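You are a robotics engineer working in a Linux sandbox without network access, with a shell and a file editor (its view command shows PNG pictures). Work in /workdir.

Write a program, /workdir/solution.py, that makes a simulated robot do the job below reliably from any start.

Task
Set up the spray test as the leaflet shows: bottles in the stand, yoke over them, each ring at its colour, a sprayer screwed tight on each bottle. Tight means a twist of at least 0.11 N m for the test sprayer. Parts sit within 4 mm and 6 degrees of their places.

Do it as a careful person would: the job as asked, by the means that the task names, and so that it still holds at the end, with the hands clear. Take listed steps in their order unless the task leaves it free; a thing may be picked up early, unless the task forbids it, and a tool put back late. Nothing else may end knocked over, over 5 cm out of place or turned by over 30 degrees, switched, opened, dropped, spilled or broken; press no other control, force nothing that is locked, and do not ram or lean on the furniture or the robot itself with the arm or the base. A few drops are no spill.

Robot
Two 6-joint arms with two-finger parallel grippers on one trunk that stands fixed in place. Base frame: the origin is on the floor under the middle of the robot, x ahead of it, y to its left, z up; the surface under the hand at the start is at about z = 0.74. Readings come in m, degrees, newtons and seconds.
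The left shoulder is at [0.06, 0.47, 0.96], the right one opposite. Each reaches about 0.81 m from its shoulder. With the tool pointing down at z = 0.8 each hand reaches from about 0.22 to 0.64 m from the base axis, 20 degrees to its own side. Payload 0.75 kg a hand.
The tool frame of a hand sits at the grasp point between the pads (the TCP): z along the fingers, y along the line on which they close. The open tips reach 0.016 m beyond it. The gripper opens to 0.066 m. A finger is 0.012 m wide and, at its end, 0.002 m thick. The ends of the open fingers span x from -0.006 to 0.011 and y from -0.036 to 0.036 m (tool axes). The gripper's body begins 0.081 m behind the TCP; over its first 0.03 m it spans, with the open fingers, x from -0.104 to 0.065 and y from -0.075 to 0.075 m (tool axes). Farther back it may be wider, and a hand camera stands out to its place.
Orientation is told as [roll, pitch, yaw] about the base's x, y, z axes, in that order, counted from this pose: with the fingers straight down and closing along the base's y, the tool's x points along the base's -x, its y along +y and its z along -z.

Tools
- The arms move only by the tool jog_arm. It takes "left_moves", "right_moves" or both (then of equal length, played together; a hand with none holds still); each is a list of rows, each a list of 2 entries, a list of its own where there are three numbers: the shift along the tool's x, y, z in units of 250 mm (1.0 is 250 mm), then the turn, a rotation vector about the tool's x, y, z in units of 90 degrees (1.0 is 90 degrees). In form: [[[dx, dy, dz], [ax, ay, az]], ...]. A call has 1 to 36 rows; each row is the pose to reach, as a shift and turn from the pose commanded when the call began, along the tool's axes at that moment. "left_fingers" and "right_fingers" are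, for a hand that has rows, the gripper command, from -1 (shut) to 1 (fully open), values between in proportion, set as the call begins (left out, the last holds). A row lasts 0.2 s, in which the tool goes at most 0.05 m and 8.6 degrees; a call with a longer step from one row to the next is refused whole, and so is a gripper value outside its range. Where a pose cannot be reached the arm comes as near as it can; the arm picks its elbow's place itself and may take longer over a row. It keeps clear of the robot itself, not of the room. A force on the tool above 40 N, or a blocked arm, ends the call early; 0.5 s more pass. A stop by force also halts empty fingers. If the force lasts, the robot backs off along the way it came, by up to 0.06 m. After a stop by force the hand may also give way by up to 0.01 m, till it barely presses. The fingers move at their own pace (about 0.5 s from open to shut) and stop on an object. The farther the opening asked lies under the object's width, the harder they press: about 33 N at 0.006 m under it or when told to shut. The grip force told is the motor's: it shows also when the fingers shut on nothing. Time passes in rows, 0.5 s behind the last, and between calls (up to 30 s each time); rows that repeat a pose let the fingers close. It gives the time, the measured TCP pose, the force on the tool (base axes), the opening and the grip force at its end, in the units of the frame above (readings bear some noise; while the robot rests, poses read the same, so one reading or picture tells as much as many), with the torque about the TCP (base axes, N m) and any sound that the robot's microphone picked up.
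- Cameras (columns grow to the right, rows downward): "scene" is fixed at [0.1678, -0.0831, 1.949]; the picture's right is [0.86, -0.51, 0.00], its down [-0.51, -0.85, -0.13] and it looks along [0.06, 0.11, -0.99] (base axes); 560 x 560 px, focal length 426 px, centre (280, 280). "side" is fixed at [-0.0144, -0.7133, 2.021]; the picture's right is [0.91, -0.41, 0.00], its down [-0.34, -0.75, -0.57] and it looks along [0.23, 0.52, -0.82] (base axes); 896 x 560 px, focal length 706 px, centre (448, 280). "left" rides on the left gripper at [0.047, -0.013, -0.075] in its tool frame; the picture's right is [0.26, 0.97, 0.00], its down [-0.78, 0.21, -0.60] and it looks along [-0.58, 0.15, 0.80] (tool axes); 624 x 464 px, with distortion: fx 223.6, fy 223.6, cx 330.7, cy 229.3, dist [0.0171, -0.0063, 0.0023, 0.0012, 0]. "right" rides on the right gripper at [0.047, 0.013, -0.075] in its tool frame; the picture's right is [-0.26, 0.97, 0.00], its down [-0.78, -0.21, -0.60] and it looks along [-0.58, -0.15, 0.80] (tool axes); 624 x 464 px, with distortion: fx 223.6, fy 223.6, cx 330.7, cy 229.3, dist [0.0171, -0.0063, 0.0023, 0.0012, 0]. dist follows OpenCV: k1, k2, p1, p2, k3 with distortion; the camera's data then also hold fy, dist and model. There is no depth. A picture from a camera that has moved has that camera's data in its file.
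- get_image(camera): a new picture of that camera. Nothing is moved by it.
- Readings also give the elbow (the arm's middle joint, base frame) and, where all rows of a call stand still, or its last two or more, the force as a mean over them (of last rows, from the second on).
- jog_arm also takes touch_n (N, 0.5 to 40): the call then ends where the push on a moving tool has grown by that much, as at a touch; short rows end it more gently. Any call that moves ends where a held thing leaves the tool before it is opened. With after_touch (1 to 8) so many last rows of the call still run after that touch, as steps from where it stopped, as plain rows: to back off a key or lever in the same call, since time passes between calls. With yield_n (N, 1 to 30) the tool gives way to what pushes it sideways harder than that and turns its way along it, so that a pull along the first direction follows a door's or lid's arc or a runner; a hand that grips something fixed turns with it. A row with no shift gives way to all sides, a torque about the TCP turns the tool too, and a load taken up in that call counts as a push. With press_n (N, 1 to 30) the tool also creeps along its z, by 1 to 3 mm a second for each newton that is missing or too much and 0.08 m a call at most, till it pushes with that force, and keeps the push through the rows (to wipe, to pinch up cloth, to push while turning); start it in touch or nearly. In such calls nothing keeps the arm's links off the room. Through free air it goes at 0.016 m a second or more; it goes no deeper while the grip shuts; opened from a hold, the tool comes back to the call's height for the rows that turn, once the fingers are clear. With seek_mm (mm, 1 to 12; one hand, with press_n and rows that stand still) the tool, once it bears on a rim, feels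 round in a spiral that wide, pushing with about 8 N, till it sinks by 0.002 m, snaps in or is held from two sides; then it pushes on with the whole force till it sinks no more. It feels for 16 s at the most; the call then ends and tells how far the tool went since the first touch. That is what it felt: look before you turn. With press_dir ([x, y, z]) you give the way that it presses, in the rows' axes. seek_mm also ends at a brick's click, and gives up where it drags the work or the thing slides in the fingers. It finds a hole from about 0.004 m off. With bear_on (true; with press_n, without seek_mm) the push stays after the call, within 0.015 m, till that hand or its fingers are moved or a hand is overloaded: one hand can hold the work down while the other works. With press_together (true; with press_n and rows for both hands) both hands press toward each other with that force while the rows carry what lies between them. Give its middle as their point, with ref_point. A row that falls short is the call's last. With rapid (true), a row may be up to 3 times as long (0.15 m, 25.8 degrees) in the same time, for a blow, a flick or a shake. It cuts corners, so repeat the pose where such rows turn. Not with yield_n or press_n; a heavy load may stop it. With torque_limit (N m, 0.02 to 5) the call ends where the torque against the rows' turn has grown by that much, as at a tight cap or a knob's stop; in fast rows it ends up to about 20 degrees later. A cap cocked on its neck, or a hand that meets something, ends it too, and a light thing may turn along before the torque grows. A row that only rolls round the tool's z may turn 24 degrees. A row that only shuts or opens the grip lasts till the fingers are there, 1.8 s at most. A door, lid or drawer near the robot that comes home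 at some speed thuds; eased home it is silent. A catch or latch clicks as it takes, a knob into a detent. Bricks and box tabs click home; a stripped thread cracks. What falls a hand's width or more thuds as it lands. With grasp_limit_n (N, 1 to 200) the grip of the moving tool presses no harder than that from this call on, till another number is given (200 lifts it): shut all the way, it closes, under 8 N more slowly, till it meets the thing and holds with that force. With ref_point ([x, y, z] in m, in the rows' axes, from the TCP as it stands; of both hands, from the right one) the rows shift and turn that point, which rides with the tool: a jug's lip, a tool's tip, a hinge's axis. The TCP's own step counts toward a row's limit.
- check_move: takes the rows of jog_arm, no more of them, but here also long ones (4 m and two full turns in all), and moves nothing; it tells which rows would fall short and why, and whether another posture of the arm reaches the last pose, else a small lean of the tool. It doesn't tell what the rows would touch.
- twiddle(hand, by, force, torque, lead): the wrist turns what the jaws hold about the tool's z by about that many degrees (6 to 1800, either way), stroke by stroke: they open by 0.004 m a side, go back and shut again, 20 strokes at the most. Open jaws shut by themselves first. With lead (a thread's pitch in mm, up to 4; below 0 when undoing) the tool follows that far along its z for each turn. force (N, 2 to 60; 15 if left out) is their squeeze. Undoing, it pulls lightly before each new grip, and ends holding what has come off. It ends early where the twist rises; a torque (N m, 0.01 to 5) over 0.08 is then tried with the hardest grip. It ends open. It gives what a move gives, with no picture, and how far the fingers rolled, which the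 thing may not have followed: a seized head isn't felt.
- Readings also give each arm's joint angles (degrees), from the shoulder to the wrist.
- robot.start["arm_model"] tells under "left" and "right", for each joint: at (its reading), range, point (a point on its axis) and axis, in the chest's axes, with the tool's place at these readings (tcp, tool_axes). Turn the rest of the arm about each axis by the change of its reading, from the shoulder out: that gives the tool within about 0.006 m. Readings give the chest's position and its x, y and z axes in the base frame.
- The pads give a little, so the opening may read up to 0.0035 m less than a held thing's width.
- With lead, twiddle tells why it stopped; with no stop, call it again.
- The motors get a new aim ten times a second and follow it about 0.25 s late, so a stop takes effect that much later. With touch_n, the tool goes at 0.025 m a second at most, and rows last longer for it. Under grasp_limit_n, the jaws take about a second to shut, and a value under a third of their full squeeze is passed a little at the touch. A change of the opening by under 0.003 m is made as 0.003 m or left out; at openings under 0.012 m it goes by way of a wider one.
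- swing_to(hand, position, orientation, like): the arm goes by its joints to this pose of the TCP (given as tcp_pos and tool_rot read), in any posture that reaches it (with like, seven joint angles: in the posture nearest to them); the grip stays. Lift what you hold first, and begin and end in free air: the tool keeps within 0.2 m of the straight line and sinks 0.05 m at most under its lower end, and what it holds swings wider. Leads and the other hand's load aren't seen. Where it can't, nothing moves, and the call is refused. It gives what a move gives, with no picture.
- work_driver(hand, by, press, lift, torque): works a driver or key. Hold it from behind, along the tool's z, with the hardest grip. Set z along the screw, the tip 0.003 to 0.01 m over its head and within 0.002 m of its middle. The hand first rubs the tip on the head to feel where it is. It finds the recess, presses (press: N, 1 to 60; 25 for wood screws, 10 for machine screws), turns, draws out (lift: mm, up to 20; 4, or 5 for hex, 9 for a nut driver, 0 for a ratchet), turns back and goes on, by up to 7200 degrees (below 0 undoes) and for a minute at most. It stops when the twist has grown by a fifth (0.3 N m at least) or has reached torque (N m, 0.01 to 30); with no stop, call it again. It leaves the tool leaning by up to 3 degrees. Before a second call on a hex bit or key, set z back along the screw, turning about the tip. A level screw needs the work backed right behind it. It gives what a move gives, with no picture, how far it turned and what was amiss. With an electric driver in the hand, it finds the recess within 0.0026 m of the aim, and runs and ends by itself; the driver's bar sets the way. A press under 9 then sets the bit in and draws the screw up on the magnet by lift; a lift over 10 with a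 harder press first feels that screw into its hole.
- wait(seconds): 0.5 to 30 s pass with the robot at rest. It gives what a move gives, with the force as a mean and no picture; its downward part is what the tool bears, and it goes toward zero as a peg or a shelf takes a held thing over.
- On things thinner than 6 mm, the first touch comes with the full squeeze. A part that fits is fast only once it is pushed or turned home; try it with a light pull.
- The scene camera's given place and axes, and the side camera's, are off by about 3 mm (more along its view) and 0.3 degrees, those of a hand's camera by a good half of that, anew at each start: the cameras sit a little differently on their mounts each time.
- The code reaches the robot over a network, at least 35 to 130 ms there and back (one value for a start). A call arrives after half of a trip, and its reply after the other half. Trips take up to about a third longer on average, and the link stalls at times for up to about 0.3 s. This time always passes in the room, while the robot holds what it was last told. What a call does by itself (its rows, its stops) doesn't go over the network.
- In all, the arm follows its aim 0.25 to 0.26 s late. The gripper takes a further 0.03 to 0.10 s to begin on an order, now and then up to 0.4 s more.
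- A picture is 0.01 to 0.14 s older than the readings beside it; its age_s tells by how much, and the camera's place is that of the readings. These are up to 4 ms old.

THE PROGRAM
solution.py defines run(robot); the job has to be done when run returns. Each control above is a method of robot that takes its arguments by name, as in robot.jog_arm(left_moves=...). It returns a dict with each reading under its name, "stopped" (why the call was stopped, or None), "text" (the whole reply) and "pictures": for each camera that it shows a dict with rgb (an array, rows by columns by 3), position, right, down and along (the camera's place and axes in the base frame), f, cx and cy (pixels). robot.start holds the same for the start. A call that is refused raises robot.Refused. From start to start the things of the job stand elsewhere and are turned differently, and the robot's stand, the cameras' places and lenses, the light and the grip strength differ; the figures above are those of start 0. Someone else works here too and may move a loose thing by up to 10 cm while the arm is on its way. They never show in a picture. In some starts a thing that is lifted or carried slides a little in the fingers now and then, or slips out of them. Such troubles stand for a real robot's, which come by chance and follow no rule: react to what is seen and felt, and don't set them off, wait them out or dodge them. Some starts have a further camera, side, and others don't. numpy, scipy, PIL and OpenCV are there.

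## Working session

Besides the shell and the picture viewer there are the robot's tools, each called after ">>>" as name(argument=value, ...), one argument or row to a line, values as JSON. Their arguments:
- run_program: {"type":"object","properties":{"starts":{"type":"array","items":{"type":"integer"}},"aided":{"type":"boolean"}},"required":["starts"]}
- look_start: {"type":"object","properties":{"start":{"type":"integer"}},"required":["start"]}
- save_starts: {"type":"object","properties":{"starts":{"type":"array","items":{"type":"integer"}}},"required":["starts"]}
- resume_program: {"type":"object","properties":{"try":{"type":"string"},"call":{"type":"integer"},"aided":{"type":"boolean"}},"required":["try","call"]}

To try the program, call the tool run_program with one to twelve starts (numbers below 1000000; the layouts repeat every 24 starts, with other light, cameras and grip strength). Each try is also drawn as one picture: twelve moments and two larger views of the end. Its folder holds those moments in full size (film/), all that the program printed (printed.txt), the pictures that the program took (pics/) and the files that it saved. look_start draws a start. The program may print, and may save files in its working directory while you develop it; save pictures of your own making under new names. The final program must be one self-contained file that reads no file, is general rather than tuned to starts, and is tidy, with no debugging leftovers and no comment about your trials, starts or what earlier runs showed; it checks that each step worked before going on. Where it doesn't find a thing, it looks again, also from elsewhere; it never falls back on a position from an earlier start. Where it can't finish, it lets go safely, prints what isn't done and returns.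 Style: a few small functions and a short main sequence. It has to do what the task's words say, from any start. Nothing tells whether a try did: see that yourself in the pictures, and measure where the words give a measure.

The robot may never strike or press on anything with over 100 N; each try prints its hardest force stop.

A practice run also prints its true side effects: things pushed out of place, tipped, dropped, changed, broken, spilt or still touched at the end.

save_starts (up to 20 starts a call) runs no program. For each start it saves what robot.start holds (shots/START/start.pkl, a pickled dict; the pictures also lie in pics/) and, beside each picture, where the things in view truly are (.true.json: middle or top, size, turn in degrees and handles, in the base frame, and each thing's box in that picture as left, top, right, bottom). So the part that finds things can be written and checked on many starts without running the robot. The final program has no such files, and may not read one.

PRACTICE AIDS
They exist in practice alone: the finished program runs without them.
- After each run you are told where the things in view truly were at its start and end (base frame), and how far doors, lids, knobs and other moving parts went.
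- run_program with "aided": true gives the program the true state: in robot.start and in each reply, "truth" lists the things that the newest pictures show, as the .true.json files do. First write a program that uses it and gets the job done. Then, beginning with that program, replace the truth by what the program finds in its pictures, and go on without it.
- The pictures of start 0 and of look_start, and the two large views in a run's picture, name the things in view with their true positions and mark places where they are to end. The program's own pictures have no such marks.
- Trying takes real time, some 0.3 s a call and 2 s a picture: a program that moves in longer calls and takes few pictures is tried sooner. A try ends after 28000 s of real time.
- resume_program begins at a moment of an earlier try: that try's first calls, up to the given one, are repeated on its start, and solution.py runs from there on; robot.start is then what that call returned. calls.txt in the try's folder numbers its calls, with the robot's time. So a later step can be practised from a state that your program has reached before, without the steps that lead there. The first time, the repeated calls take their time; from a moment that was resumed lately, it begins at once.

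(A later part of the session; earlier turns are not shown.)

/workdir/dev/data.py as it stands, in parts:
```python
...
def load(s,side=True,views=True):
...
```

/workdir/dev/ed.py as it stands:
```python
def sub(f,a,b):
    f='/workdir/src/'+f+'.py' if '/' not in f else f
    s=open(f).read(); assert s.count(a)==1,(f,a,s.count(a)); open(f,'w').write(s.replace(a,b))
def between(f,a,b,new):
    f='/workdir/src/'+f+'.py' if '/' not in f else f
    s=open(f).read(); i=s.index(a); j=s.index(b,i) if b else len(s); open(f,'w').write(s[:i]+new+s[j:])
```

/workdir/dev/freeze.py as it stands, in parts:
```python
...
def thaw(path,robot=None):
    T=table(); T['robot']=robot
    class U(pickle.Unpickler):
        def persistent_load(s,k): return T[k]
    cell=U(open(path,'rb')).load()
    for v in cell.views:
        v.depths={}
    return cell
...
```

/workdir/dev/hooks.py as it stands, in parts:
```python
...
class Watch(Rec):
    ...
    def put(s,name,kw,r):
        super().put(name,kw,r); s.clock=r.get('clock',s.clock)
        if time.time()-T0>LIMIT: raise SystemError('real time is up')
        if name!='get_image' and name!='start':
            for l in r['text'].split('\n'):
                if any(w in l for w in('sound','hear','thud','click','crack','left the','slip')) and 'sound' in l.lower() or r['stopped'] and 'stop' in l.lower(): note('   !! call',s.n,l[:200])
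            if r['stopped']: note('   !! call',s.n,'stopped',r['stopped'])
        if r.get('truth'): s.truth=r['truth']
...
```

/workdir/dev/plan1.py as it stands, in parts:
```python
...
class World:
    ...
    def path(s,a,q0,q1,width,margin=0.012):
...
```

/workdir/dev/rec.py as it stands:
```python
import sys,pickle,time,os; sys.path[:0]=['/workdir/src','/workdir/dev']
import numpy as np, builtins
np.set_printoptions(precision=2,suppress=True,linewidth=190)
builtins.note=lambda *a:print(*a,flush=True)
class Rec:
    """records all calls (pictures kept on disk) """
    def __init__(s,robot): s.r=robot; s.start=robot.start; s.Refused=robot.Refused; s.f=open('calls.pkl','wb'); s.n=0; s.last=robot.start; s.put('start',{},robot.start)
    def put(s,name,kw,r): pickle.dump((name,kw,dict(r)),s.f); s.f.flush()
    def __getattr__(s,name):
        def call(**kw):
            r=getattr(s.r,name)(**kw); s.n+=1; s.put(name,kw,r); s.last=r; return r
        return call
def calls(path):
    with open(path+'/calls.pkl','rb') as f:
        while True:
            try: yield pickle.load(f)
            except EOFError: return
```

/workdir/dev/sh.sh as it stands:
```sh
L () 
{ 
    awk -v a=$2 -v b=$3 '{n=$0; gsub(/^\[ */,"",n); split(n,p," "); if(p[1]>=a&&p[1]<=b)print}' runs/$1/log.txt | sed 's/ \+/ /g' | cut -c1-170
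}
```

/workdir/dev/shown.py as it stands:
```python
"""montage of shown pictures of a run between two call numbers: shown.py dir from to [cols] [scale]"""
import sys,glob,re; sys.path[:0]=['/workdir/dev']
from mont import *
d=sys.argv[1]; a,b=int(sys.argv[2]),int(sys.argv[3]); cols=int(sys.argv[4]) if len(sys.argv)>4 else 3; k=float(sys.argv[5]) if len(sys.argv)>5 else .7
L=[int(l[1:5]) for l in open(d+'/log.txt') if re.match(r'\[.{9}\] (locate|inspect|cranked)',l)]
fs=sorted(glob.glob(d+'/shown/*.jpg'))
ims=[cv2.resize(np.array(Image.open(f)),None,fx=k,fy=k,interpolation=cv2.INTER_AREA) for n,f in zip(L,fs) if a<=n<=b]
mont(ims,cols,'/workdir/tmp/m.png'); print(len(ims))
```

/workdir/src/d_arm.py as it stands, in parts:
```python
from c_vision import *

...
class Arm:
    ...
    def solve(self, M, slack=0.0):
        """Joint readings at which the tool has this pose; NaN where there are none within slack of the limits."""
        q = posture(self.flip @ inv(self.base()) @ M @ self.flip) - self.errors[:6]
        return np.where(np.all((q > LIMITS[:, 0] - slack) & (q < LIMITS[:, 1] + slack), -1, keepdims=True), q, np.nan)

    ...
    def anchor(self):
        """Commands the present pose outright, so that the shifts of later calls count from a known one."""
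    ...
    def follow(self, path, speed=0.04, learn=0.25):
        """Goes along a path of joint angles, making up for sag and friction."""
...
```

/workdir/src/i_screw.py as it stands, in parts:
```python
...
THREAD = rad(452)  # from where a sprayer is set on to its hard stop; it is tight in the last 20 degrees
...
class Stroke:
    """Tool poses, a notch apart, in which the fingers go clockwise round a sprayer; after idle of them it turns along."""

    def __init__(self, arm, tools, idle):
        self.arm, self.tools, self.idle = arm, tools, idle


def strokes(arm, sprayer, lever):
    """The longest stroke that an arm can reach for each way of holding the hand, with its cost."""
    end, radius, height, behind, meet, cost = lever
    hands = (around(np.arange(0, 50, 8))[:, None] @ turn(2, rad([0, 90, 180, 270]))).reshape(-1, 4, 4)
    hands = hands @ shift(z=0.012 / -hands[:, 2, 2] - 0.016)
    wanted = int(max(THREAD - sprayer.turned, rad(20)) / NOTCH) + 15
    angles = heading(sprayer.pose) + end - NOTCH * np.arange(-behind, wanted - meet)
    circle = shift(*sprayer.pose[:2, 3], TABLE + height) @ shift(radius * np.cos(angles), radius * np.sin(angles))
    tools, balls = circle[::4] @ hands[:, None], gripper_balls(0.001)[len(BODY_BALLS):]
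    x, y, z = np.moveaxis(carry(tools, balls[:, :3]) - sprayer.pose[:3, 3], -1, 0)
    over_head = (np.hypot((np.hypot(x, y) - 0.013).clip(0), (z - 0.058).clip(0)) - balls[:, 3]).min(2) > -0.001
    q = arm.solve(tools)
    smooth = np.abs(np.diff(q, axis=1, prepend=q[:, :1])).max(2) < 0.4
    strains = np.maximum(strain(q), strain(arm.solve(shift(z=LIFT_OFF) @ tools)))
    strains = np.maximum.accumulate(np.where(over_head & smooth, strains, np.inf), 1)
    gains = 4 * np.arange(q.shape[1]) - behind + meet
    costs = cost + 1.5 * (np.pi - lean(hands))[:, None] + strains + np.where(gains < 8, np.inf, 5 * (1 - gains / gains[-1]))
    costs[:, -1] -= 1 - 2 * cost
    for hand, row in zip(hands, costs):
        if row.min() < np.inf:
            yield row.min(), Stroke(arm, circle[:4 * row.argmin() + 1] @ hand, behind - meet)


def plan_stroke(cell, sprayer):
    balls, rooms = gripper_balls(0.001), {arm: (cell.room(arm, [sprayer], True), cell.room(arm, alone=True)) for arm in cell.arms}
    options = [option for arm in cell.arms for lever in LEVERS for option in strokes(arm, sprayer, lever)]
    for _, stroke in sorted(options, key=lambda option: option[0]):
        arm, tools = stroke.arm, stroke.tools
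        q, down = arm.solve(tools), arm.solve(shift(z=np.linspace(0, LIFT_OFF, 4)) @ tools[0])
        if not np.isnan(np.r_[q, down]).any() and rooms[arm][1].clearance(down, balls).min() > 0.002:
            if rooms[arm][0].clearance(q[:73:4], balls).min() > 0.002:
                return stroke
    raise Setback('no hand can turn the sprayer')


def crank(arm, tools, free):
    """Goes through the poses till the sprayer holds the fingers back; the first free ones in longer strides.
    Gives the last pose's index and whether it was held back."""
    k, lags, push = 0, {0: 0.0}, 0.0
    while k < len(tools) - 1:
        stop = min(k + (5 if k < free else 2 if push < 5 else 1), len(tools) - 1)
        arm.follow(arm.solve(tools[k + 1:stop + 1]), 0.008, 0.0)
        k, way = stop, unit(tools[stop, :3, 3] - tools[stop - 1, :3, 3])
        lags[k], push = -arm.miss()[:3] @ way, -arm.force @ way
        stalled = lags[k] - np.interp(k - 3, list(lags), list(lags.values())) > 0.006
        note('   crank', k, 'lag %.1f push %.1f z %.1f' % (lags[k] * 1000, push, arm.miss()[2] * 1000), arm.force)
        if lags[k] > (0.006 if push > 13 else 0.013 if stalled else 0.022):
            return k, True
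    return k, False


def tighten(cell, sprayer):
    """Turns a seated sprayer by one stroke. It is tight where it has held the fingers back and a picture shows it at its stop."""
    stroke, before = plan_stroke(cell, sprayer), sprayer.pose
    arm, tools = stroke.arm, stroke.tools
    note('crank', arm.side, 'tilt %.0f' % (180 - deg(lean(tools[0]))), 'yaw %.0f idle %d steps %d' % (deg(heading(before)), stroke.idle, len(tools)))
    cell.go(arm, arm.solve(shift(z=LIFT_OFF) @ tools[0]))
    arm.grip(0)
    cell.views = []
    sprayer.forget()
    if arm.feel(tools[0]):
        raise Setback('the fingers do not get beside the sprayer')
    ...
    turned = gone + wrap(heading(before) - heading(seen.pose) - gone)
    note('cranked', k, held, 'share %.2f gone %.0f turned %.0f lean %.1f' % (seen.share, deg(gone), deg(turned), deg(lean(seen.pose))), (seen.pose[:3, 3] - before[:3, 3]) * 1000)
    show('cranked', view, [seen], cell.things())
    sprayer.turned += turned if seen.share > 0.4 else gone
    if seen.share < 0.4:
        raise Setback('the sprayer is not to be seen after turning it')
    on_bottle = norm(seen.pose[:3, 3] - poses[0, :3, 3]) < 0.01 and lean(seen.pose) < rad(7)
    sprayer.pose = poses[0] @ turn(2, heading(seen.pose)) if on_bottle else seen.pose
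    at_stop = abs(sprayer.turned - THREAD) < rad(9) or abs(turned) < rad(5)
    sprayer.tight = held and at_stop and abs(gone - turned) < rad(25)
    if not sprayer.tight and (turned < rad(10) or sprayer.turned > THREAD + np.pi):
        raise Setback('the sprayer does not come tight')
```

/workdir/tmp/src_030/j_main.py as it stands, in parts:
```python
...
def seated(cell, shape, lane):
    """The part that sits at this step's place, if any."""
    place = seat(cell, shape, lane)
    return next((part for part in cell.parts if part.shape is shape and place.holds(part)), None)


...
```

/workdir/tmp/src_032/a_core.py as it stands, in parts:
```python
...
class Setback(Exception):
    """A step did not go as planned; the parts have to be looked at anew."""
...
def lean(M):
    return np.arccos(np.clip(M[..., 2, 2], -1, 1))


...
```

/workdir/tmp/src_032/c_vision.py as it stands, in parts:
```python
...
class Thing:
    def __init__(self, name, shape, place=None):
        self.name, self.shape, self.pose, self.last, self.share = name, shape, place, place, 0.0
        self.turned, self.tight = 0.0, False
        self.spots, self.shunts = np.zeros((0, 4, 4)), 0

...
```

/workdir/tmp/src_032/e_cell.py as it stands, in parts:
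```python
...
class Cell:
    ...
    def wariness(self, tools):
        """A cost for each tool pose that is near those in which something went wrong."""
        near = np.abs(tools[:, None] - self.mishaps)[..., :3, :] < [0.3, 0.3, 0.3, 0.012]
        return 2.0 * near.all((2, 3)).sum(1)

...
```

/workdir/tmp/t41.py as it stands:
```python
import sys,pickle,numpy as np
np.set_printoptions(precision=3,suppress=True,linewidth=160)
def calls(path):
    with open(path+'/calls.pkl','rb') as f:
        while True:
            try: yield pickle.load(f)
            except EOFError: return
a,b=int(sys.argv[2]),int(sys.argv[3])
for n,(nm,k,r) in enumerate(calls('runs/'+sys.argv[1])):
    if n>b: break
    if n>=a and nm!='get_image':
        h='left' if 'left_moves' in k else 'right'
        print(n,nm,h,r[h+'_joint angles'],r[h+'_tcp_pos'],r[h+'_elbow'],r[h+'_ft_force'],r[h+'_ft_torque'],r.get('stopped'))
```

```bash
cd /workdir; . dev/sh.sh; L 033_start166 450 560 | grep -v "feel miss" | cut -c1-120
```

```text
[ 456 970] crank 5 lag 1.0 push 0.7 z 0.0 [ 1. 1. -1.2]
[ 457 972] crank 10 lag 1.1 push -0.3 z -0.7 [ 1.6 2.5 -0.2]
[ 458 974] crank 15 lag 2.7 push 2.8 z 0.0 [-0.6 -3.4 -1.3]
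[ 459 976] crank 20 lag 0.1 push -1.2 z 2.7 [ 0.7 1.2 -0.2]
[ 460 978] crank 25 lag -0.2 push 4.1 z 0.9 [-3.7 -2.9 -1.4]
[ 461 979] crank 28 lag 0.2 push 0.7 z -0.5 [ 0.1 -1. -0.5]
[ 465 984] cranked 28 False share 0.75 gone 95 turned 91 lean 0.1 [ 0.2 -0.27 -0.95]
[ 465 984] crank left tilt 40 yaw -82 idle 9 steps 93
[ 472 1008] crank 5 lag -0.0 push -0.3 z -1.1 [-0.8 0.5 -1.5]
[ 473 1010] crank 10 lag 1.4 push 0.5 z -1.0 [-0.5 -0.3 -0.1]
[ 474 1012] crank 15 lag 3.7 push 2.1 z -2.3 [-3.2 1.8 -0.8]
[ 475 1014] crank 20 lag 2.6 push -0.9 z -2.6 [0.9 0.1 0.4]
[ 476 1016] crank 25 lag 1.8 push 1.2 z -2.6 [-0.6 1.7 -1.2]
[ 477 1018] crank 30 lag 1.8 push -0.7 z -1.7 [ 1. -0.1 -0.6]
[ 478 1020] crank 35 lag 1.5 push 0.3 z -1.9 [ 0.3 0.4 -0.8]
[ 479 1021] crank 40 lag 2.6 push 0.2 z -1.3 [1.1 0. 0.2]
[ 480 1023] crank 45 lag 13.6 push 4.9 z 0.1 [0.6 5.5 0.3]
[ 484 1029] cranked 45 True share 0.93 gone 160 turned 150 lean 0.9 [ 1.01 -0.3 2.25]
[ 484 1029] crank left tilt 40 yaw 128 idle 9 steps 65
[ 491 1043] crank 5 lag 0.6 push -1.9 z -0.3 [ 2.7 -1.2 0.3]
[ 492 1045] crank 10 lag 3.1 push 2.4 z -0.4 [-1.5 2.7 -0.7]
[ 493 1047] crank 15 lag 13.9 push 4.6 z 0.5 [3.4 3.3 0.5]
[ 497 1052] cranked 15 True share 0.85 gone 10 turned 9 lean 1.1 [0.07 0.69 3.01]
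[ 497 1052] SETBACK the sprayer does not come tight
[ 498 1055] crank left tilt 40 yaw 119 idle 9 steps 61
[ 504 1067] crank 5 lag -0.3 push 0.3 z -1.1 [-1.3 0.1 -0.3]
[ 505 1068] crank 10 lag 4.8 push 1.1 z 1.3 [1.6 0.6 0.7]
[ 506 1070] crank 15 lag 15.7 push 5.6 z 2.6 [4.7 3.3 0.9]
[ 510 1076] cranked 15 True share 0.89 gone 5 turned 7 lean 2.0 [1.04 0.04 2.37]
[ 510 1076] SETBACK the sprayer does not come tight
[ 511 1080] crank left tilt 40 yaw 112 idle 9 steps 61
[ 517 1095] crank 5 lag 0.5 push 2.1 z -0.6 [-1.9 2.1 -0.6]
[ 518 1097] crank 10 lag 7.6 push 3.6 z 1.5 [ 3.1 2.5 -0.7]
[ 519 1099] crank 15 lag 6.8 push 2.7 z 5.6 [ 3.8 -0.3 2.5]
[ 520 1101] crank 20 lag 3.4 push 0.6 z 6.4 [0.5 0.5 0.9]
[ 521 1103] crank 25 lag 1.7 push 0.9 z 5.2 [1. 0.4 3. ]
[ 522 1105] crank 30 lag 1.4 push 2.0 z 5.6 [ 1.4 -1.5 1.9]
[ 523 1107] crank 35 lag 1.2 push 0.2 z 5.8 [0.6 0.1 0.2]
[ 524 1109] crank 40 lag 0.6 push 0.9 z 0.1 [-0.2 -0.9 -0.7]
[ 525 1111] crank 42 lag 1.7 push 2.8 z 1.4 [ 2.3 -3. -0.5]
[ 526 1112] crank 44 lag 2.1 push 1.5 z -0.0 [ 2. -2.1 0.4]
[ 527 1114] crank 46 lag 2.8 push 0.8 z -0.7 [ 0.4 -1.1 -0.5]
[ 528 1115] crank 48 lag 6.0 push 2.0 z -0.6 [ 0.3 -2.6 0.3]
[ 529 1117] crank 50 lag 8.8 push 2.5 z -0.7 [-3.4 -0.1 -0.4]
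[ 530 1118] crank 52 lag 12.6 push 3.0 z -0.2 [-1. -3.8 0.8]
[ 531 1120] crank 54 lag 15.8 push 7.2 z 0.9 [-7.1 -1.9 -1.4]
[ 532 1121] crank 55 lag 16.8 push 6.4 z 1.2 [-6.3 -1.3 -1.8]
[ 533 1122] crank 56 lag 18.2 push 8.1 z 1.2 [-7.9 -1.7 0.1]
[ 534 1124] crank 57 lag 19.7 push 8.6 z 1.2 [-8.7 0. 2. ]
[ 535 1125] crank 58 lag 20.7 push 16.9 z 1.1 [-17.3 3.4 2.2]
[ 539 1131] cranked 58 True share 0.90 gone 205 turned 186 lean 1.4 [-1.72 1.1 0.84]
[ 539 1131] crank left tilt 24 yaw -74 idle 9 steps 25
[ 546 1148] crank 2 lag 0.3 push 3.9 z -1.1 [ 4.2 -3.3 0. ]
[ 547 1149] crank 4 lag 0.6 push 1.3 z -0.4 [ 0.9 -1.3 -1. ]
[ 548 1151] crank 6 lag 0.3 push 0.9 z -0.7 [ 0.9 -1.1 -0.1]
[ 549 1152] crank 8 lag 0.8 push 0.9 z 0.4 [ 1.6 -1.6 0.6]
[ 550 1154] crank 10 lag 1.1 push 1.6 z -0.8 [ 3. -3.7 1.1]
[ 551 1155] crank 12 lag 2.6 push 0.6 z 0.2 [ 0.3 -1. -0.5]
[ 552 1157] crank 14 lag 6.5 push 2.3 z 2.9 [-5.4 3.1 -1.8]
[ 553 1158] crank 16 lag 11.2 push 4.9 z 3.3 [-6.4 1.6 -1.4]
[ 554 1160] crank 18 lag 15.5 push 9.3 z 3.4 [-11.1 3.7 0.8]
[ 558 1165] cranked 18 True share 0.74 gone 20 turned 1 lean 0.3 [ 0.41 -0.17 -0.47]
[ 558 1165] === move sprayer green right grip 2 cost 4.4 tilt 37/90 [ 0.46 -0.15 0.76] [0.44 0.13 0.86]
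```

```bash
cd /workdir; . dev/sh.sh; L 033_start151 375 456 | grep -v "feel miss" | cut -c1-120; L 033_start145 288 300 | cut -c1-130
```

```text
[ 375 796] inspect sprayer share 0.75 count 127 width 30.1 slid [-0.39 -0.06 0.39 -0.21 0.84 -0.41]
[ 375 796] lowered 1 [0.02 1.1 0.67] [-0.39 -0.49 0.46]
[ 378 801] locate sprayer share 0.70 count 208 [-0.45 -0.79 0.28] [ 0.33 0.66 -1.24]
[ 378 801] crank right tilt 24 yaw 179 idle 9 steps 109
[ 386 822] crank 5 lag 0.3 push 1.6 z 4.7 [-3.3 -3.6 -1.6]
[ 387 824] crank 10 lag 1.7 push -0.7 z 3.8 [-2.5 -3.2 -0.2]
[ 388 826] crank 15 lag 4.4 push 3.1 z 5.8 [3.3 4.2 1.4]
[ 389 828] crank 20 lag 1.9 push 4.7 z 3.5 [4.4 4.1 1.6]
[ 390 830] crank 25 lag 1.6 push 0.8 z 3.6 [-0.3 1.2 0. ]
[ 391 832] crank 30 lag 1.8 push 3.5 z 3.7 [2.8 2.1 1.6]
[ 392 834] crank 35 lag 1.0 push 0.1 z -2.2 [ 0.2 -0.7 -0.7]
[ 393 836] crank 40 lag 3.5 push 0.9 z 1.1 [ 0.8 -0.3 -0.2]
[ 394 838] crank 45 lag 3.6 push 1.5 z 0.8 [3.2 1.2 1.4]
[ 395 840] crank 50 lag 2.3 push -1.2 z 0.5 [0.4 1.4 0.7]
[ 396 842] crank 55 lag 0.6 push 3.6 z 1.1 [-3. -3.4 -0.6]
[ 397 844] crank 60 lag -0.5 push 3.8 z -0.2 [-3.6 -2.4 -1.9]
[ 398 846] crank 65 lag 1.2 push -5.1 z -2.7 [3. 4.6 0.9]
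[ 399 848] crank 70 lag 1.5 push -2.1 z 1.6 [1.5 3.1 0.8]
[ 400 850] crank 75 lag 2.0 push -0.3 z 4.0 [ 1. 2.7 -0.2]
[ 401 852] crank 80 lag 4.3 push 1.6 z 4.6 [-0.1 2.4 0.6]
[ 402 854] crank 85 lag 4.6 push 0.1 z 4.8 [-4.3 -2. -1.4]
[ 403 856] crank 90 lag 0.2 push -0.5 z 2.1 [-0.4 -0.5 2.6]
[ 404 857] crank 92 lag 1.9 push 3.4 z 3.0 [3.6 2.9 2.1]
[ 405 859] crank 94 lag 1.2 push 6.9 z 3.0 [6. 5.3 5. ]
[ 406 860] crank 95 lag -0.4 push 5.1 z 2.4 [3.6 4. 2.4]
[ 407 862] crank 96 lag 0.4 push 1.5 z 2.5 [1.2 1.1 3.1]
[ 408 864] crank 98 lag 3.0 push 5.8 z 2.4 [4.1 4.2 2.7]
[ 409 865] crank 99 lag 2.2 push 3.3 z 2.7 [1.9 2.7 0.6]
[ 410 866] crank 101 lag 3.4 push 8.6 z 4.0 [6.1 6.3 3.7]
[ 411 868] crank 102 lag 2.9 push 6.7 z 4.5 [5.3 4.1 2.7]
[ 412 869] crank 103 lag 4.2 push 4.3 z 5.1 [3.7 2.2 0.8]
[ 413 871] crank 105 lag 4.3 push 2.1 z 6.1 [2. 0.5 0.4]
[ 414 873] crank 107 lag 6.5 push 5.8 z 6.9 [5.5 3.3 1.9]
[ 415 874] crank 108 lag 4.4 push 4.4 z 4.6 [4.3 2.4 2.8]
[ 419 879] cranked 108 False share 0.72 gone 485 turned 462 lean 1.2 [-0.34 0.19 -3.39]
[ 419 879] crank right tilt 32 yaw 77 idle 6 steps 25
[ 426 898] crank 2 lag -0.7 push -2.8 z 0.9 [1.8 2.3 0.6]
[ 427 899] crank 4 lag -1.2 push 2.2 z 1.1 [-1.5 -2.1 -1.5]
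[ 428 901] crank 6 lag 1.4 push 0.6 z 1.0 [-0.6 -0.2 0. ]
[ 429 903] crank 8 lag -0.4 push 3.1 z 4.6 [-2.8 -4.1 0.5]
[ 430 905] crank 10 lag 4.3 push 5.7 z 2.8 [-6.2 -4.8 0.5]
[ 431 906] crank 11 lag 6.6 push 5.7 z 3.0 [-6.3 -2.5 0.3]
[ 432 908] crank 12 lag 9.9 push 5.2 z 2.1 [-5.6 -0.8 -0.1]
[ 433 910] crank 13 lag 12.9 push 6.1 z 2.0 [-7.4 -2.3 1.2]
[ 434 911] crank 14 lag 15.8 push 5.4 z 2.3 [-4.4 3.2 2.1]
[ 438 917] cranked 14 True share 0.80 gone 15 turned 9 lean 0.5 [-0.18 0.13 -0.74]
[ 438 917] SETBACK the sprayer does not come tight
[ 439 921] crank right tilt 32 yaw 68 idle 6 steps 25
[ 445 932] crank 2 lag 0.9 push 2.5 z 0.5 [-1.7 -2.3 -0.4]
[ 446 934] crank 4 lag 0.9 push 1.0 z 0.6 [-1. -0.1 -0.8]
[ 447 936] crank 6 lag 0.2 push 1.1 z 1.0 [-1. -0.7 -0.8]
[ 448 938] crank 8 lag 2.0 push 2.5 z 2.4 [-2.8 -4.2 -1.1]
[ 449 940] crank 10 lag 7.5 push 1.1 z 2.6 [-0.7 1.9 0.9]
[ 450 942] crank 12 lag 14.2 push 5.1 z 2.7 [-5.5 0.2 -0.1]
[ 454 947] cranked 12 True share 0.79 gone 5 turned -0 lean 0.7 [-0.05 0.06 -1.03]
[ 454 947] === move sprayer green right grip 1 cost 5.0 tilt 36/60 [ 0.42 -0.14 0.76] [0.38 0.08 0.86]
[ 288 645] feel miss [0.86 0.18 0.07] [ 0.14 -0.24 -0.17] force [-0.3 -1.2 1.5]
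[ 289 645] inspect sprayer share 0.83 count 230 width 26.3 slid [-0.21 -0.03 0.02 -0.12 1.62 0.16]
[ 289 645] lowered 1 [0.89 0.9 0.54] [-0.98 0.85 -0.23]
[ 292 649] locate sprayer share 0.76 count 220 [-0.66 -0.29 1.38] [ 0.53 -0.19 0.5 ]
[ 292 649] crank left tilt 16 yaw -127 idle 6 steps 109
[ 297 670] feel miss [-0.23 0.3 2.01] [-0.14 -0.1 -0.03] force [ 0.5 -1.1 -0.5]
[ 298 672] feel miss [ 0.42 -1.17 6.43] [-0.44 -0.34 -0.11] force [-1.5 1.9 -0.1]
[ 298 672] SETBACK the fingers do not get beside the sprayer
```

```bash
cd /workdir; export OMP_NUM_THREADS=1 OPENBLAS_NUM_THREADS=1; ls runs/033_start166/state*| tr '\n' ' '; python tmp/t41.py 033_start166 477 481;  python tmp/t41.py 033_start166 491 494; python tmp/t42.py 033_start166 484 479 480 492 493 506 519 520; python dev/shown.py runs/033_start166 465 558 3 0.7
```

```text
runs/033_start166/state_0073.pkl runs/033_start166/state_0094.pkl runs/033_start166/state_0114.pkl runs/033_start166/state_0133.pkl runs/033_start166/state_0152.pkl runs/033_start166/state_0173.pkl runs/033_start166/state_0196.pkl runs/033_start166/state_0218.pkl runs/033_start166/state_0241.pkl runs/033_start166/state_0262.pkl runs/033_start166/state_0282.pkl runs/033_start166/state_0303.pkl runs/033_start166/state_0330.pkl runs/033_start166/state_0367.pkl runs/033_start166/state_0394.pkl runs/033_start166/state_0415.pkl runs/033_start166/state_0449.pkl runs/033_start166/state_0465.pkl runs/033_start166/state_0484.pkl runs/033_start166/state_0539.pkl runs/033_start166/state_0558.pkl runs/033_start166/state_0587.pkl runs/033_start166/state_0625.pkl runs/033_start166/state_0646.pkl runs/033_start166/state_0672.pkl runs/033_start166/state_0709.pkl runs/033_start166/state_0710.pkl 477 jog_arm left [35.9, 42.5, 0.0, 62.3, 23.3, 38.2, -38.5] [0.5653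, 0.0434, 0.9143] [0.2598, 0.3252, 1.1411] [1.0, -0.1, -0.6] [0.02, 0.06, -0.02] None
478 jog_arm left [36.6, 45.4, 0.0, 57.1, 22.0, 40.2, -36.4] [0.5707, 0.031, 0.9142] [0.2648, 0.3179, 1.1278] [0.3, 0.4, -0.8] [0.07, -0.02, -0.02] None
479 jog_arm left [37.5, 47.7, 0.0, 52.6, 20.3, 41.7, -33.9] [0.5727, 0.0188, 0.915] [0.268, 0.311, 1.118] [1.1, 0.0, 0.2] [-0.05, -0.01, 0.04] None
480 jog_arm left [37.9, 48.2, 0.0, 51.4, 18.6, 41.9, -32.1] [0.5739, 0.0152, 0.9165] [0.2679, 0.3079, 1.116] [0.6, 5.5, 0.3] [0.03, 0.13, -0.14] None
481 jog_arm left [37.5, 47.1, 0.0, 53.5, 20.9, 41.3, -34.6] [0.5708, 0.0191, 0.9164] [0.2669, 0.312, 1.1199] [4.2, -0.9, -0.4] [0.05, 0.11, -0.05] None
491 jog_arm left [36.7, 45.4, 0.0, 56.8, 22.0, 40.3, -36.4] [0.5697, 0.0295, 0.9158] [0.2651, 0.317, 1.128] [2.7, -1.2, 0.3] [0.02, 0.08, -0.04] None
492 jog_arm left [37.5, 47.3, 0.0, 53.1, 20.3, 41.5, -34.2] [0.5718, 0.0191, 0.9159] [0.267, 0.3111, 1.1201] [-1.5, 2.7, -0.7] [-0.05, 0.02, -0.01] None
493 jog_arm left [37.9, 48.5, 0.0, 50.9, 18.7, 41.9, -32.0] [0.575, 0.0145, 0.9169] [0.2679, 0.308, 1.114] [3.4, 3.3, 0.5] [-0.02, 0.01, -0.11] None
494 jog_arm left [37.5, 47.1, 0.0, 53.6, 20.8, 40.9, -34.6] [0.5724, 0.019, 0.9171] [0.2671, 0.312, 1.121] [3.0, -1.7, -0.1] [0.03, 0.05, 0.02] None
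479 tool [578.3  17.7 911. ] down in tool [64.   0.2 76.8] cam [ 49.1 -13.9 -77.6]
    sprayer [543.4  26.3] gap -4.5 pt [  8.2 -10.3 -11.4] ball [  7.7  -8.6 -12.    6.3]
    sprayer [545.5 122.5] gap 18.9 pt [ 74.8  16.8 -60.3] ball [ 50.  13. -83.  15.]
480 tool [579.6  14.3 912.4] down in tool [64.  -0.7 76.9] cam [ 49.1 -13.9 -77.6]
    sprayer [543.4  26.3] gap -4.8 pt [  6.8  -9.1 -10.8] ball [  7.7  -8.6 -12.    6.3]
    sprayer [545.5 122.5] gap 21.1 pt [ 76.   17.8 -58.4] ball [ 50.  13. -83.  15.]
492 tool [577.4  18.  911.9] down in tool [64.1 -0.2 76.8] cam [ 49.1 -13.9 -77.6]
    sprayer [543.4  26.3] gap -4.3 pt [  8.1  -9.7 -10.3] ball [  7.7  -8.6 -12.    6.3]
    sprayer [545.5 122.5] gap 19.7 pt [ 74.9  17.1 -59.1] ball [ 50.  13. -83.  15.]
493 tool [580.8  13.5 912.7] down in tool [64.2 -0.7 76.7] cam [ 49.1 -13.9 -77.6]
    sprayer [543.4  26.3] gap -5.1 pt [  8.   -9.7 -11.3] ball [  7.7  -8.6 -12.    6.3]
    sprayer [545.5 122.5] gap 21.3 pt [ 77.   17.3 -59.2] ball [ 50.  13. -83.  15.]
506 tool [579.2  11.2 914.9] down in tool [64.6 -1.  76.4] cam [ 49.1 -13.9 -77.6]
    sprayer [543.4  26.3] gap -3.7 pt [ 8.4 -8.5 -9.5] ball [  7.7  -8.6 -12.    6.3]
    sprayer [545.5 122.5] gap 23.5 pt [ 78.6  18.2 -57.8] ball [ 50.  13. -83.  15.]
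519 tool [571.2   1.4 917.9] down in tool [-65.3   0.8  75.8] cam [ 49.1 -13.9 -77.6]
    sprayer [543.4  26.3] gap -2.8 pt [-6.2  5.8 -2. ] ball [-4.8  5.8 -2.   4.2]
    sprayer [545.5 122.5] gap 21.4 pt [-107.4  -41.6  -90. ] ball [ -97.  -12. -120.   22.]
520 tool [557.1  -6.7 918.7] down in tool [-65.4   0.4  75.7] cam [ 49.1 -13.9 -77.6]
    sprayer [543.4  26.3] gap -1.8 pt [-5.9 -4.6 -0.2] ball [-4.8 -5.8 -2.   4.2]
6
```

View /workdir/tmp/m.png

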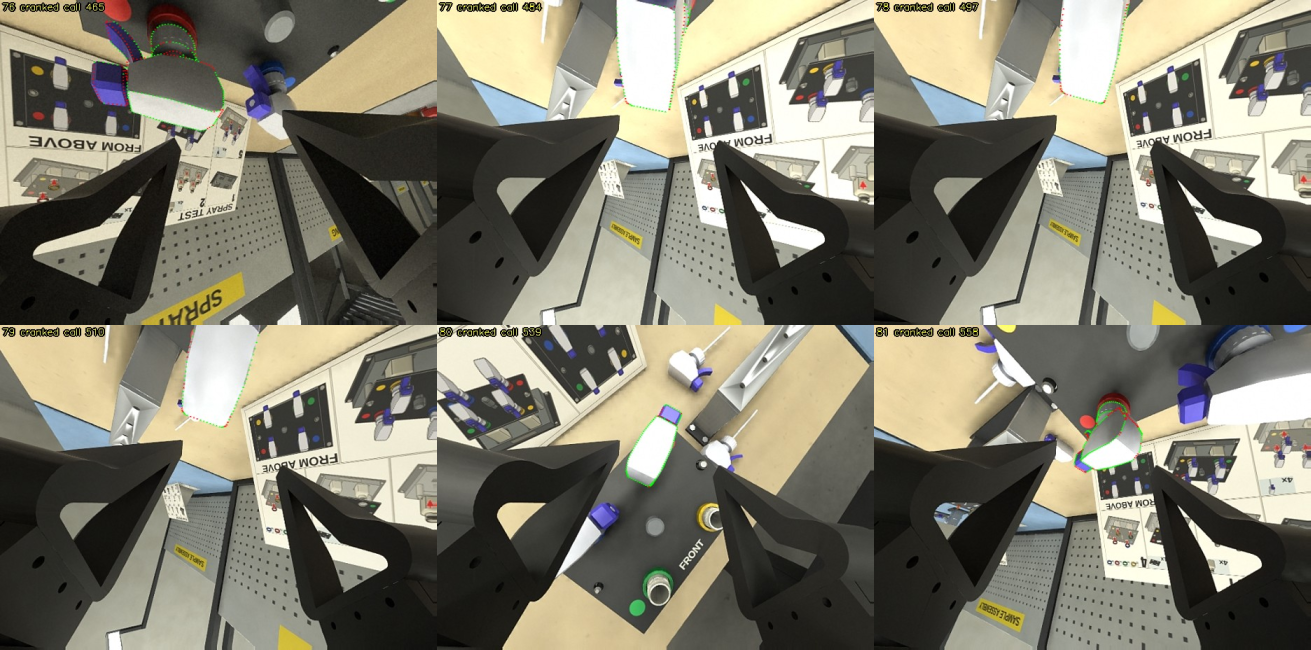

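```bash
cd /workdir; cat > tmp/t51.py <<'EOF'
import glob,re,numpy as np
rows=[]
for f in sorted(glob.glob('/workdir/runs/02[78]_*/log.txt')+glob.glob('/workdir/runs/03*_*/log.txt')):
    tot=0; last=None; zs=[]
    for l in open(f):
        if '=== move' in l: tot=0
        m=re.search(r'\] crank (\w+) tilt (\d+) yaw (\S+) idle (\d+) steps (\d+)',l)
        if m: cur=m.groups(); zs=[]; last=None
        m=re.search(r'crank (\d+) lag (\S+) push (\S+) z (\S+)',l)
        if m: last=m.groups(); zs.append(float(last[3]))
        m=re.search(r'cranked (\d+) (\w+) share (\S+) gone (\S+) turned (\S+)',l)
        if m:
            t=float(m[5]); tot+=t
            rows.append((f.split('/')[-2],int(l[1:5]),cur[0][0],int(cur[1]),int(cur[3]),m[2],float(m[4]),t,tot,last[1],last[2],max(zs)))
print(len(rows))
single=[r for r in rows if r[7]==r[8] and r[5]=='True' and r[8]>400]
a=np.array([r[8] for r in single]); print('single',len(a),np.unique(a,return_counts=True))
print('push at hold',np.percentile([float(r[10]) for r in single],[0,5,25,50,75,100]),'lag',np.percentile([float(r[9]) for r in single],[0,5,25,50,75,100]))
import collections
print(collections.Counter((r[3],r[4]) for r in rows))
for r in rows:
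    if r not in single: print(*r)
EOF
python tmp/t51.py
```

```text
193
single 159 (array([429., 430., 442., 444., 445., 446., 447., 448., 449., 450., 451.,
       452., 453., 454., 455., 456., 461., 474.]), array([ 1,  2,  2,  1,  1,  1,  2,  2,  9, 26, 47, 39, 17,  5,  1,  1,  1,
        1]))
push at hold [ 4.4   6.6  11.25 14.5  16.7  24.7 ] lag [ 6.    6.7   8.75 12.9  15.5  23.3 ]
Counter({(0, 6): 65, (16, 6): 40, (24, 6): 26, (8, 6): 26, (32, 9): 11, (32, 6): 8, (40, 9): 7, (48, 9): 3, (40, 6): 3, (48, 6): 2, (24, 9): 2})
027_start42 493 l 32 6 False 170.0 168.0 168.0 1.2 4.3 1.9
027_start42 511 r 48 9 False 135.0 120.0 288.0 0.2 2.4 5.0
027_start42 532 l 40 9 True 135.0 126.0 414.0 13.6 3.3 1.1
027_start42 550 l 32 6 True 35.0 36.0 450.0 13.4 13.2 0.1
027_start44 407 l 24 6 True 30.0 23.0 452.0 15.2 16.4 1.9
027_start44 488 r 32 6 True 15.0 10.0 452.0 8.4 22.5 0.4
027_start44 591 l 16 6 True 10.0 -0.0 474.0 15.6 7.5 5.0
028_start28 438 l 24 6 True 25.0 22.0 452.0 10.3 15.2 1.9
028_start46 467 r 48 9 False 130.0 123.0 123.0 1.2 1.0 3.1
028_start46 501 l 32 9 True 340.0 321.0 444.0 19.1 13.5 4.9
030_start47 398 r 32 9 False 480.0 450.0 450.0 7.0 8.1 6.5
030_start47 417 r 24 6 True 0.0 2.0 452.0 15.4 16.4 10.1
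031_start34 1489 r 8 6 True 10.0 10.0 452.0 14.5 14.2 5.6
031_start52 587 l 24 6 True 25.0 21.0 451.0 10.7 15.7 -0.6
032_start138 520 r 40 6 False 110.0 112.0 112.0 0.3 -5.7 1.2
032_start138 538 l 40 6 False 130.0 126.0 238.0 1.6 1.1 0.8
032_start138 556 l 48 9 False 155.0 142.0 380.0 0.8 3.8 0.8
032_start138 576 r 48 6 True 70.0 71.0 451.0 7.0 30.3 1.1
032_start140 349 l 48 6 False 50.0 54.0 54.0 1.2 0.2 0.8
032_start140 387 l 32 9 True 415.0 397.0 451.0 15.8 18.1 9.0
032_start143 351 r 32 9 False 475.0 443.0 443.0 11.5 7.4 5.7
032_start143 369 r 24 6 True 5.0 5.0 448.0 13.8 11.5 7.3
033_start151 419 r 24 9 False 485.0 462.0 462.0 4.4 4.4 6.9
033_start151 438 r 32 6 True 15.0 9.0 471.0 15.8 5.4 4.6
033_start151 454 r 32 6 True 5.0 -0.0 471.0 14.2 5.1 2.7
033_start162 458 r 40 6 False 110.0 113.0 113.0 1.1 4.7 1.6
033_start162 492 l 40 9 True 350.0 326.0 439.0 15.5 5.2 7.7
033_start162 510 l 24 6 True 20.0 13.0 452.0 19.5 6.5 1.4
033_start166 465 r 40 9 False 95.0 91.0 91.0 0.2 0.7 2.7
033_start166 484 l 40 9 True 160.0 150.0 241.0 13.6 4.9 0.1
033_start166 497 l 40 9 True 10.0 9.0 250.0 13.9 4.6 0.5
033_start166 510 l 40 9 True 5.0 7.0 257.0 15.7 5.6 2.6
033_start166 539 l 40 9 True 205.0 186.0 443.0 20.7 16.9 6.4
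033_start166 558 l 24 9 True 20.0 1.0 444.0 15.5 9.3 3.4
```

```bash
cd /workdir; cat > tmp/e2.py <<'EOF'
from ed import *
sub('c_vision','self.turned, self.tight = 0.0, False','self.turned, self.stalls, self.tight = 0.0, 0, False')
sub('i_screw','''    for _, stroke in sorted(options, key=lambda option: option[0]):
''','''    for _, stroke in sorted(options, key=lambda option: option[0] + cell.wariness(option[1].tools[::3]).max()):
''')
between('i_screw','    at_stop = ',None,'''    sprayer.stalls = sprayer.stalls + 1 if held and abs(turned) < rad(5) else 0
    short = THREAD - sprayer.turned
    sprayer.tight = held and abs(gone - turned) < rad(25) and (abs(short) < rad(9) or sprayer.stalls > 3 * (short > rad(15)))
    if not sprayer.tight and held:
        cell.mishaps = np.r_[cell.mishaps, [tools[max(k - slack, 0)]]]
    if not sprayer.tight and (turned < rad(10) or short < -np.pi):
        raise Setback('the sprayer does not come tight')
''')
sub('i_screw','''It is tight where it has held the fingers back and a picture shows it at its stop."""''','''It is tight where it has held the fingers back and a picture shows it
    at the end of its thread, or where several strokes in a row cannot turn it any farther."""''')
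EOF
PYTHONPATH=dev python tmp/e2.py; export OMP_NUM_THREADS=1 OPENBLAS_NUM_THREADS=1; timeout 500 python dev/freeze.py 033_start166 tighten 484; cat > tmp/t52.py <<'EOF'
import sys,builtins,time; sys.path[:0]=['/workdir/src','/workdir/dev']
builtins.note=builtins.show=builtins.judge=lambda *a:None
from j_main import *
from freeze import thaw
cell=thaw('/workdir/tmp/fz_033_start166_484.pkl')
s=seated(cell,SPRAYER,'red')
for k in range(4):
    t=time.time(); st=plan_stroke(cell,s); T=st.tools
    print(st.arm.side,'tilt %.0f idle %d n %d'%(180-deg(lean(T[0])),st.idle,len(T)),T[0,:3,3],'%.1fs'%(time.time()-t))
    cell.mishaps=np.r_[cell.mishaps,[T[st.idle+2]]]
EOF
python tmp/t52.py
```

```text
left tilt 40 idle 9 n 65 [0.57109533 0.0396898  0.91225671] 0.3s
left tilt 40 idle 9 n 65 [0.57109533 0.0396898  0.91225671] 0.3s
left tilt 32 idle 9 n 65 [0.57050987 0.04019641 0.91356877] 0.3s
left tilt 32 idle 9 n 65 [0.57050987 0.04019641 0.91356877] 0.4s
```

```bash
cd /workdir; cat > tmp/e3.py <<'EOF'
from ed import *
sub('c_vision','self.turned, self.stalls, self.tight = 0.0, 0, False','self.turned, self.stalls, self.jammed, self.tight = 0.0, 0, None, False')
sub('i_screw','''    """Tool poses, a notch apart, in which the fingers go clockwise round a sprayer; after idle of them it turns along."""

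    def __init__(self, arm, tools, idle):
        self.arm, self.tools, self.idle = arm, tools, idle
''','''    """Tool poses, a notch apart, in which the fingers go clockwise round a sprayer; after idle of them they meet one end of its head."""

    def __init__(self, arm, tools, idle, end):
        self.arm, self.tools, self.idle, self.end = arm, tools, idle, end
''')
sub('i_screw','yield row.min(), Stroke(arm, circle[:4 * row.argmin() + 1] @ hand, behind - meet)','yield row.min() + 6 * (end == sprayer.jammed), Stroke(arm, circle[:4 * row.argmin() + 1] @ hand, behind - meet, end)')
sub('i_screw','''    if not sprayer.tight and held:
''','''    sprayer.jammed = stroke.end if held and short > rad(40) else None
    if not sprayer.tight and held:
''')
EOF
PYTHONPATH=dev python tmp/e3.py; export OMP_NUM_THREADS=1 OPENBLAS_NUM_THREADS=1; sed -i 's/^for k in range(4):/s.jammed=np.pi\nfor k in range(4):/' tmp/t52.py; python tmp/t52.py; sed -n 68,110p src/i_screw.py
```

```text
left tilt 40 idle 6 n 37 [0.50848875 0.01923909 0.90425671] 0.3s
left tilt 40 idle 6 n 37 [0.50848875 0.01923909 0.90425671] 0.2s
left tilt 32 idle 6 n 33 [0.50774751 0.01954268 0.90556877] 0.3s
left tilt 32 idle 6 n 33 [0.50790329 0.0197457  0.90556877] 0.3s
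    return k, False


def tighten(cell, sprayer):
    """Turns a seated sprayer by one stroke. It is tight where it has held the fingers back and a picture shows it
    at the end of its thread, or where several strokes in a row cannot turn it any farther."""
    stroke, before = plan_stroke(cell, sprayer), sprayer.pose
    arm, tools = stroke.arm, stroke.tools
    note('crank', arm.side, 'tilt %.0f' % (180 - deg(lean(tools[0]))), 'yaw %.0f idle %d steps %d' % (deg(heading(before)), stroke.idle, len(tools)))
    cell.go(arm, arm.solve(shift(z=LIFT_OFF) @ tools[0]))
    arm.grip(0)
    cell.views = []
    sprayer.forget()
    if arm.feel(tools[0]):
        raise Setback('the fingers do not get beside the sprayer')
    k, held = crank(arm, tools, stroke.idle + (THREAD - sprayer.turned) / NOTCH - 12)
    slack = int(norm(arm.miss()[:3]) / 0.003)
    arm.follow(arm.solve(tools[max(k - 2 - slack, 0):k][::-1]), 0.008, 0.0)
    arm.line(shift(z=LIFT_OFF) @ arm.tool(arm.goal), 0.01)
    arm.grip(OPEN)
    view, gone = cell.picture(arm), NOTCH * (k - stroke.idle - slack)
    search = OutlineSearch(SPRAYER, [view], cell.things(), before @ turn(2, -gone))
    poses = shift(*before[:2, 3], TABLE + 0.113) @ turn(2, rad(np.arange(0, 360, 3)))
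    seen = search.best(search.climb(poses, spread(1, (1, 1, 3)), 3), spread(2, (2, 2, 10)))
    turned = gone + wrap(heading(before) - heading(seen.pose) - gone)
    note('cranked', k, held, 'share %.2f gone %.0f turned %.0f lean %.1f' % (seen.share, deg(gone), deg(turned), deg(lean(seen.pose))), (seen.pose[:3, 3] - before[:3, 3]) * 1000)
    show('cranked', view, [seen], cell.things())
    sprayer.turned += turned if seen.share > 0.4 else gone
    if seen.share < 0.4:
        raise Setback('the sprayer is not to be seen after turning it')
    on_bottle = norm(seen.pose[:3, 3] - poses[0, :3, 3]) < 0.01 and lean(seen.pose) < rad(7)
    sprayer.pose = poses[0] @ turn(2, heading(seen.pose)) if on_bottle else seen.pose
    sprayer.stalls = sprayer.stalls + 1 if held and abs(turned) < rad(5) else 0
    short = THREAD - sprayer.turned
    sprayer.tight = held and abs(gone - turned) < rad(25) and (abs(short) < rad(9) or sprayer.stalls > 3 * (short > rad(15)))
    sprayer.jammed = stroke.end if held and short > rad(40) else None
    if not sprayer.tight and held:
        cell.mishaps = np.r_[cell.mishaps, [tools[max(k - slack, 0)]]]
    if not sprayer.tight and (turned < rad(10) or short < -np.pi):
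        raise Setback('the sprayer does not come tight')
```

```bash
cd /workdir; cat > tmp/t53.py <<'EOF'
import glob,pickle,re,collections
def calls(path):
    with open(path+'/calls.pkl','rb') as f:
        while True:
            try: yield pickle.load(f)
            except Exception: return
C=collections.Counter(); keys=collections.Counter(); where=collections.defaultdict(list)
for d in sorted(glob.glob('/workdir/runs/03[23]_*')):
    for n,(nm,k,r) in enumerate(calls(d)):
        if nm in('get_image','start'): continue
        keys.update(r.keys())
        for l in r['text'].split('\n'):
            t=re.sub(r'[-\d.]+','#',l)[:110]
            C[t]+=1
            if len(where[t])<4: where[t].append((d[-12:],n))
print(keys)
for t,c in C.most_common(): print(c,t,where[t] if c<30 else '')
EOF
python tmp/t53.py; du -sh runs; df -h /workdir | tail -1
```

```text
Counter({'stopped': 9785, 'text': 9785, 'clock': 9785, 'left_tcp_pos': 9785, 'left_tool_rot': 9785, 'left_ft_force': 9785, 'left_ft_torque': 9785, 'left_gripper_width': 9785, 'left_gripper_force': 9785, 'left_joint angles': 9785, 'left_elbow': 9785, 'right_tcp_pos': 9785, 'right_tool_rot': 9785, 'right_ft_force': 9785, 'right_ft_torque': 9785, 'right_gripper_width': 9785, 'right_gripper_force': 9785, 'right_joint angles': 9785, 'right_elbow': 9785, 'chest position': 9785, 'chest axes': 9785, 'pictures': 9785, "right joints allow a turn about the tool's z of": 5120, "left joints allow a turn about the tool's z of": 4615, 'left_mean force': 1026, 'right_mean force': 1026, 'stops so far': 402, 'stopped in row 5 (right hand)': 2, 'stopped in row 6 (right hand)': 2, 'stopped in row 4 (right hand)': 2, 'stopped in row 5 (left hand)': 1, 'heard': 1, 'stopped in row 7 (right hand)': 1, 'right hand out of reach, approached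 as far as the arm can': 1, 'stopped in row 27 (right hand)': 1})
9785 clock: # 
9785 left_tcp_pos: [#, #, #] 
9785 left_tool_rot: [#, #, #] 
9785 left_ft_force: [#, #, #] 
9785 left_ft_torque: [#, #, #] 
9785 left_gripper_width: # 
9785 left_gripper_force: # 
9785 left_joint angles: [#, #, #, #, #, #, #] 
9785 left_elbow: [#, #, #] 
9785 right_tcp_pos: [#, #, #] 
9785 right_tool_rot: [#, #, #] 
9785 right_ft_force: [#, #, #] 
9785 right_ft_torque: [#, #, #] 
9785 right_gripper_width: # 
9785 right_gripper_force: # 
9785 right_joint angles: [#, #, #, #, #, #, #] 
9785 right_elbow: [#, #, #] 
9785 chest position: [#, #, #] 
9785 chest axes: [[#, #, #], [#, #, #], [#, #, #]] 
5120 right joints allow a turn about the tool's z of: [#, #] 
4615 left joints allow a turn about the tool's z of: [#, #] 
1026 left_mean force: [#, #, #] 
1026 right_mean force: [#, #, #] 
402 stops so far: #, the hardest at # N 
5 stopped in row # (right hand): the force on the tool passed its limit at # N (the readings are from after the  [('032_start138', 259), ('032_start138', 270), ('032_start138', 281), ('032_start138', 293)]
3 stopped in row # (right hand): the held thing left the tool; the commanded pose is now the measured one [('033_start149', 219), ('033_start156', 336), ('033_start166', 380)]
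1 stopped in row # (left hand): the held thing left the tool; the commanded pose is now the measured one [('032_start130', 330)]
1 heard: thud [('032_start131', 424)]
1 right hand out of reach, approached as far as the arm can: row # (row #: the arm would meet the robot's body;  [('032_start141', 326)]
16G	runs
/dev/vda        252G   18G   64G  23% /
```

```bash
cd /workdir; cat > tmp/t54.py <<'EOF'
import glob,pickle
def calls(path):
    with open(path+'/calls.pkl','rb') as f:
        while True:
            try: yield pickle.load(f)
            except Exception: return
for d in sorted(glob.glob('/workdir/runs/02[678]_*/calls.pkl')+glob.glob('/workdir/runs/030_*/calls.pkl')+glob.glob('/workdir/runs/031_*/calls.pkl')):
    h=[(n,r['heard']) for n,(nm,k,r) in enumerate(calls(d[:-10])) if 'heard' in r]
    if h: print(d[-22:-10],h[:12])
EOF
timeout 550 python tmp/t54.py; sed -i "s/if any(w in l for w in('sound','hear','thud','click','crack','left the','slip')) and 'sound' in l.lower() or r\['stopped'\] and 'stop' in l.lower(): note/if l.startswith('heard'): note/" dev/hooks.py; grep -n heard dev/hooks.py; grep -l crack runs/*/calls.txt | head
```

```text
/031_start30 [(87, 'thud'), (597, 'thud')]
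/031_start34 [(85, 'thud'), (112, 'thud'), (328, 'thud'), (504, 'thud')]
/031_start37 [(191, 'thud'), (287, 'thud'), (355, 'thud')]
/031_start39 [(101, 'thud'), (331, 'thud')]
/031_start49 [(149, 'thud')]
/031_start52 [(280, 'thud'), (723, 'thud')]
/031_start53 [(131, 'thud'), (161, 'thud')]
17:                if l.startswith('heard'): note('   !! call',s.n,l[:200])
```

```bash
cd /workdir; cat > tmp/e4.py <<'EOF'
from ed import *
sub('i_screw','''        arm.follow(arm.solve(tools[k + 1:stop + 1]), 0.008, 0.0)
''','''        try:
            arm.follow(arm.solve(tools[k + 1:stop + 1]), 0.008, 0.0)
        except Setback:
            arm.anchor()
            return k, True
''')
sub('i_screw','tools[max(k - 2 - slack, 0):k][::-1]','tools[max(k - 2 - slack, 0):k + 1][::-1]')
EOF
PYTHONPATH=dev python tmp/e4.py; export OMP_NUM_THREADS=1 OPENBLAS_NUM_THREADS=1; timeout 300 python dev/sim.py 3 | cut -c1-300; rm -rf runs/031_start37/pics
```

```text
3 ok 21s calls 370  !Sr1:6.3~ Br:1.1 Bl:0.9 Bl:1.0 Bl:0.7 Yl:0.9 br:2.1 rr:1.6 gr:1.8 yr:1.6 Sr:1.4@l16 Sr1:2.8@r16 Sr2:4.3@l0 Sr1:2.9@r0
```

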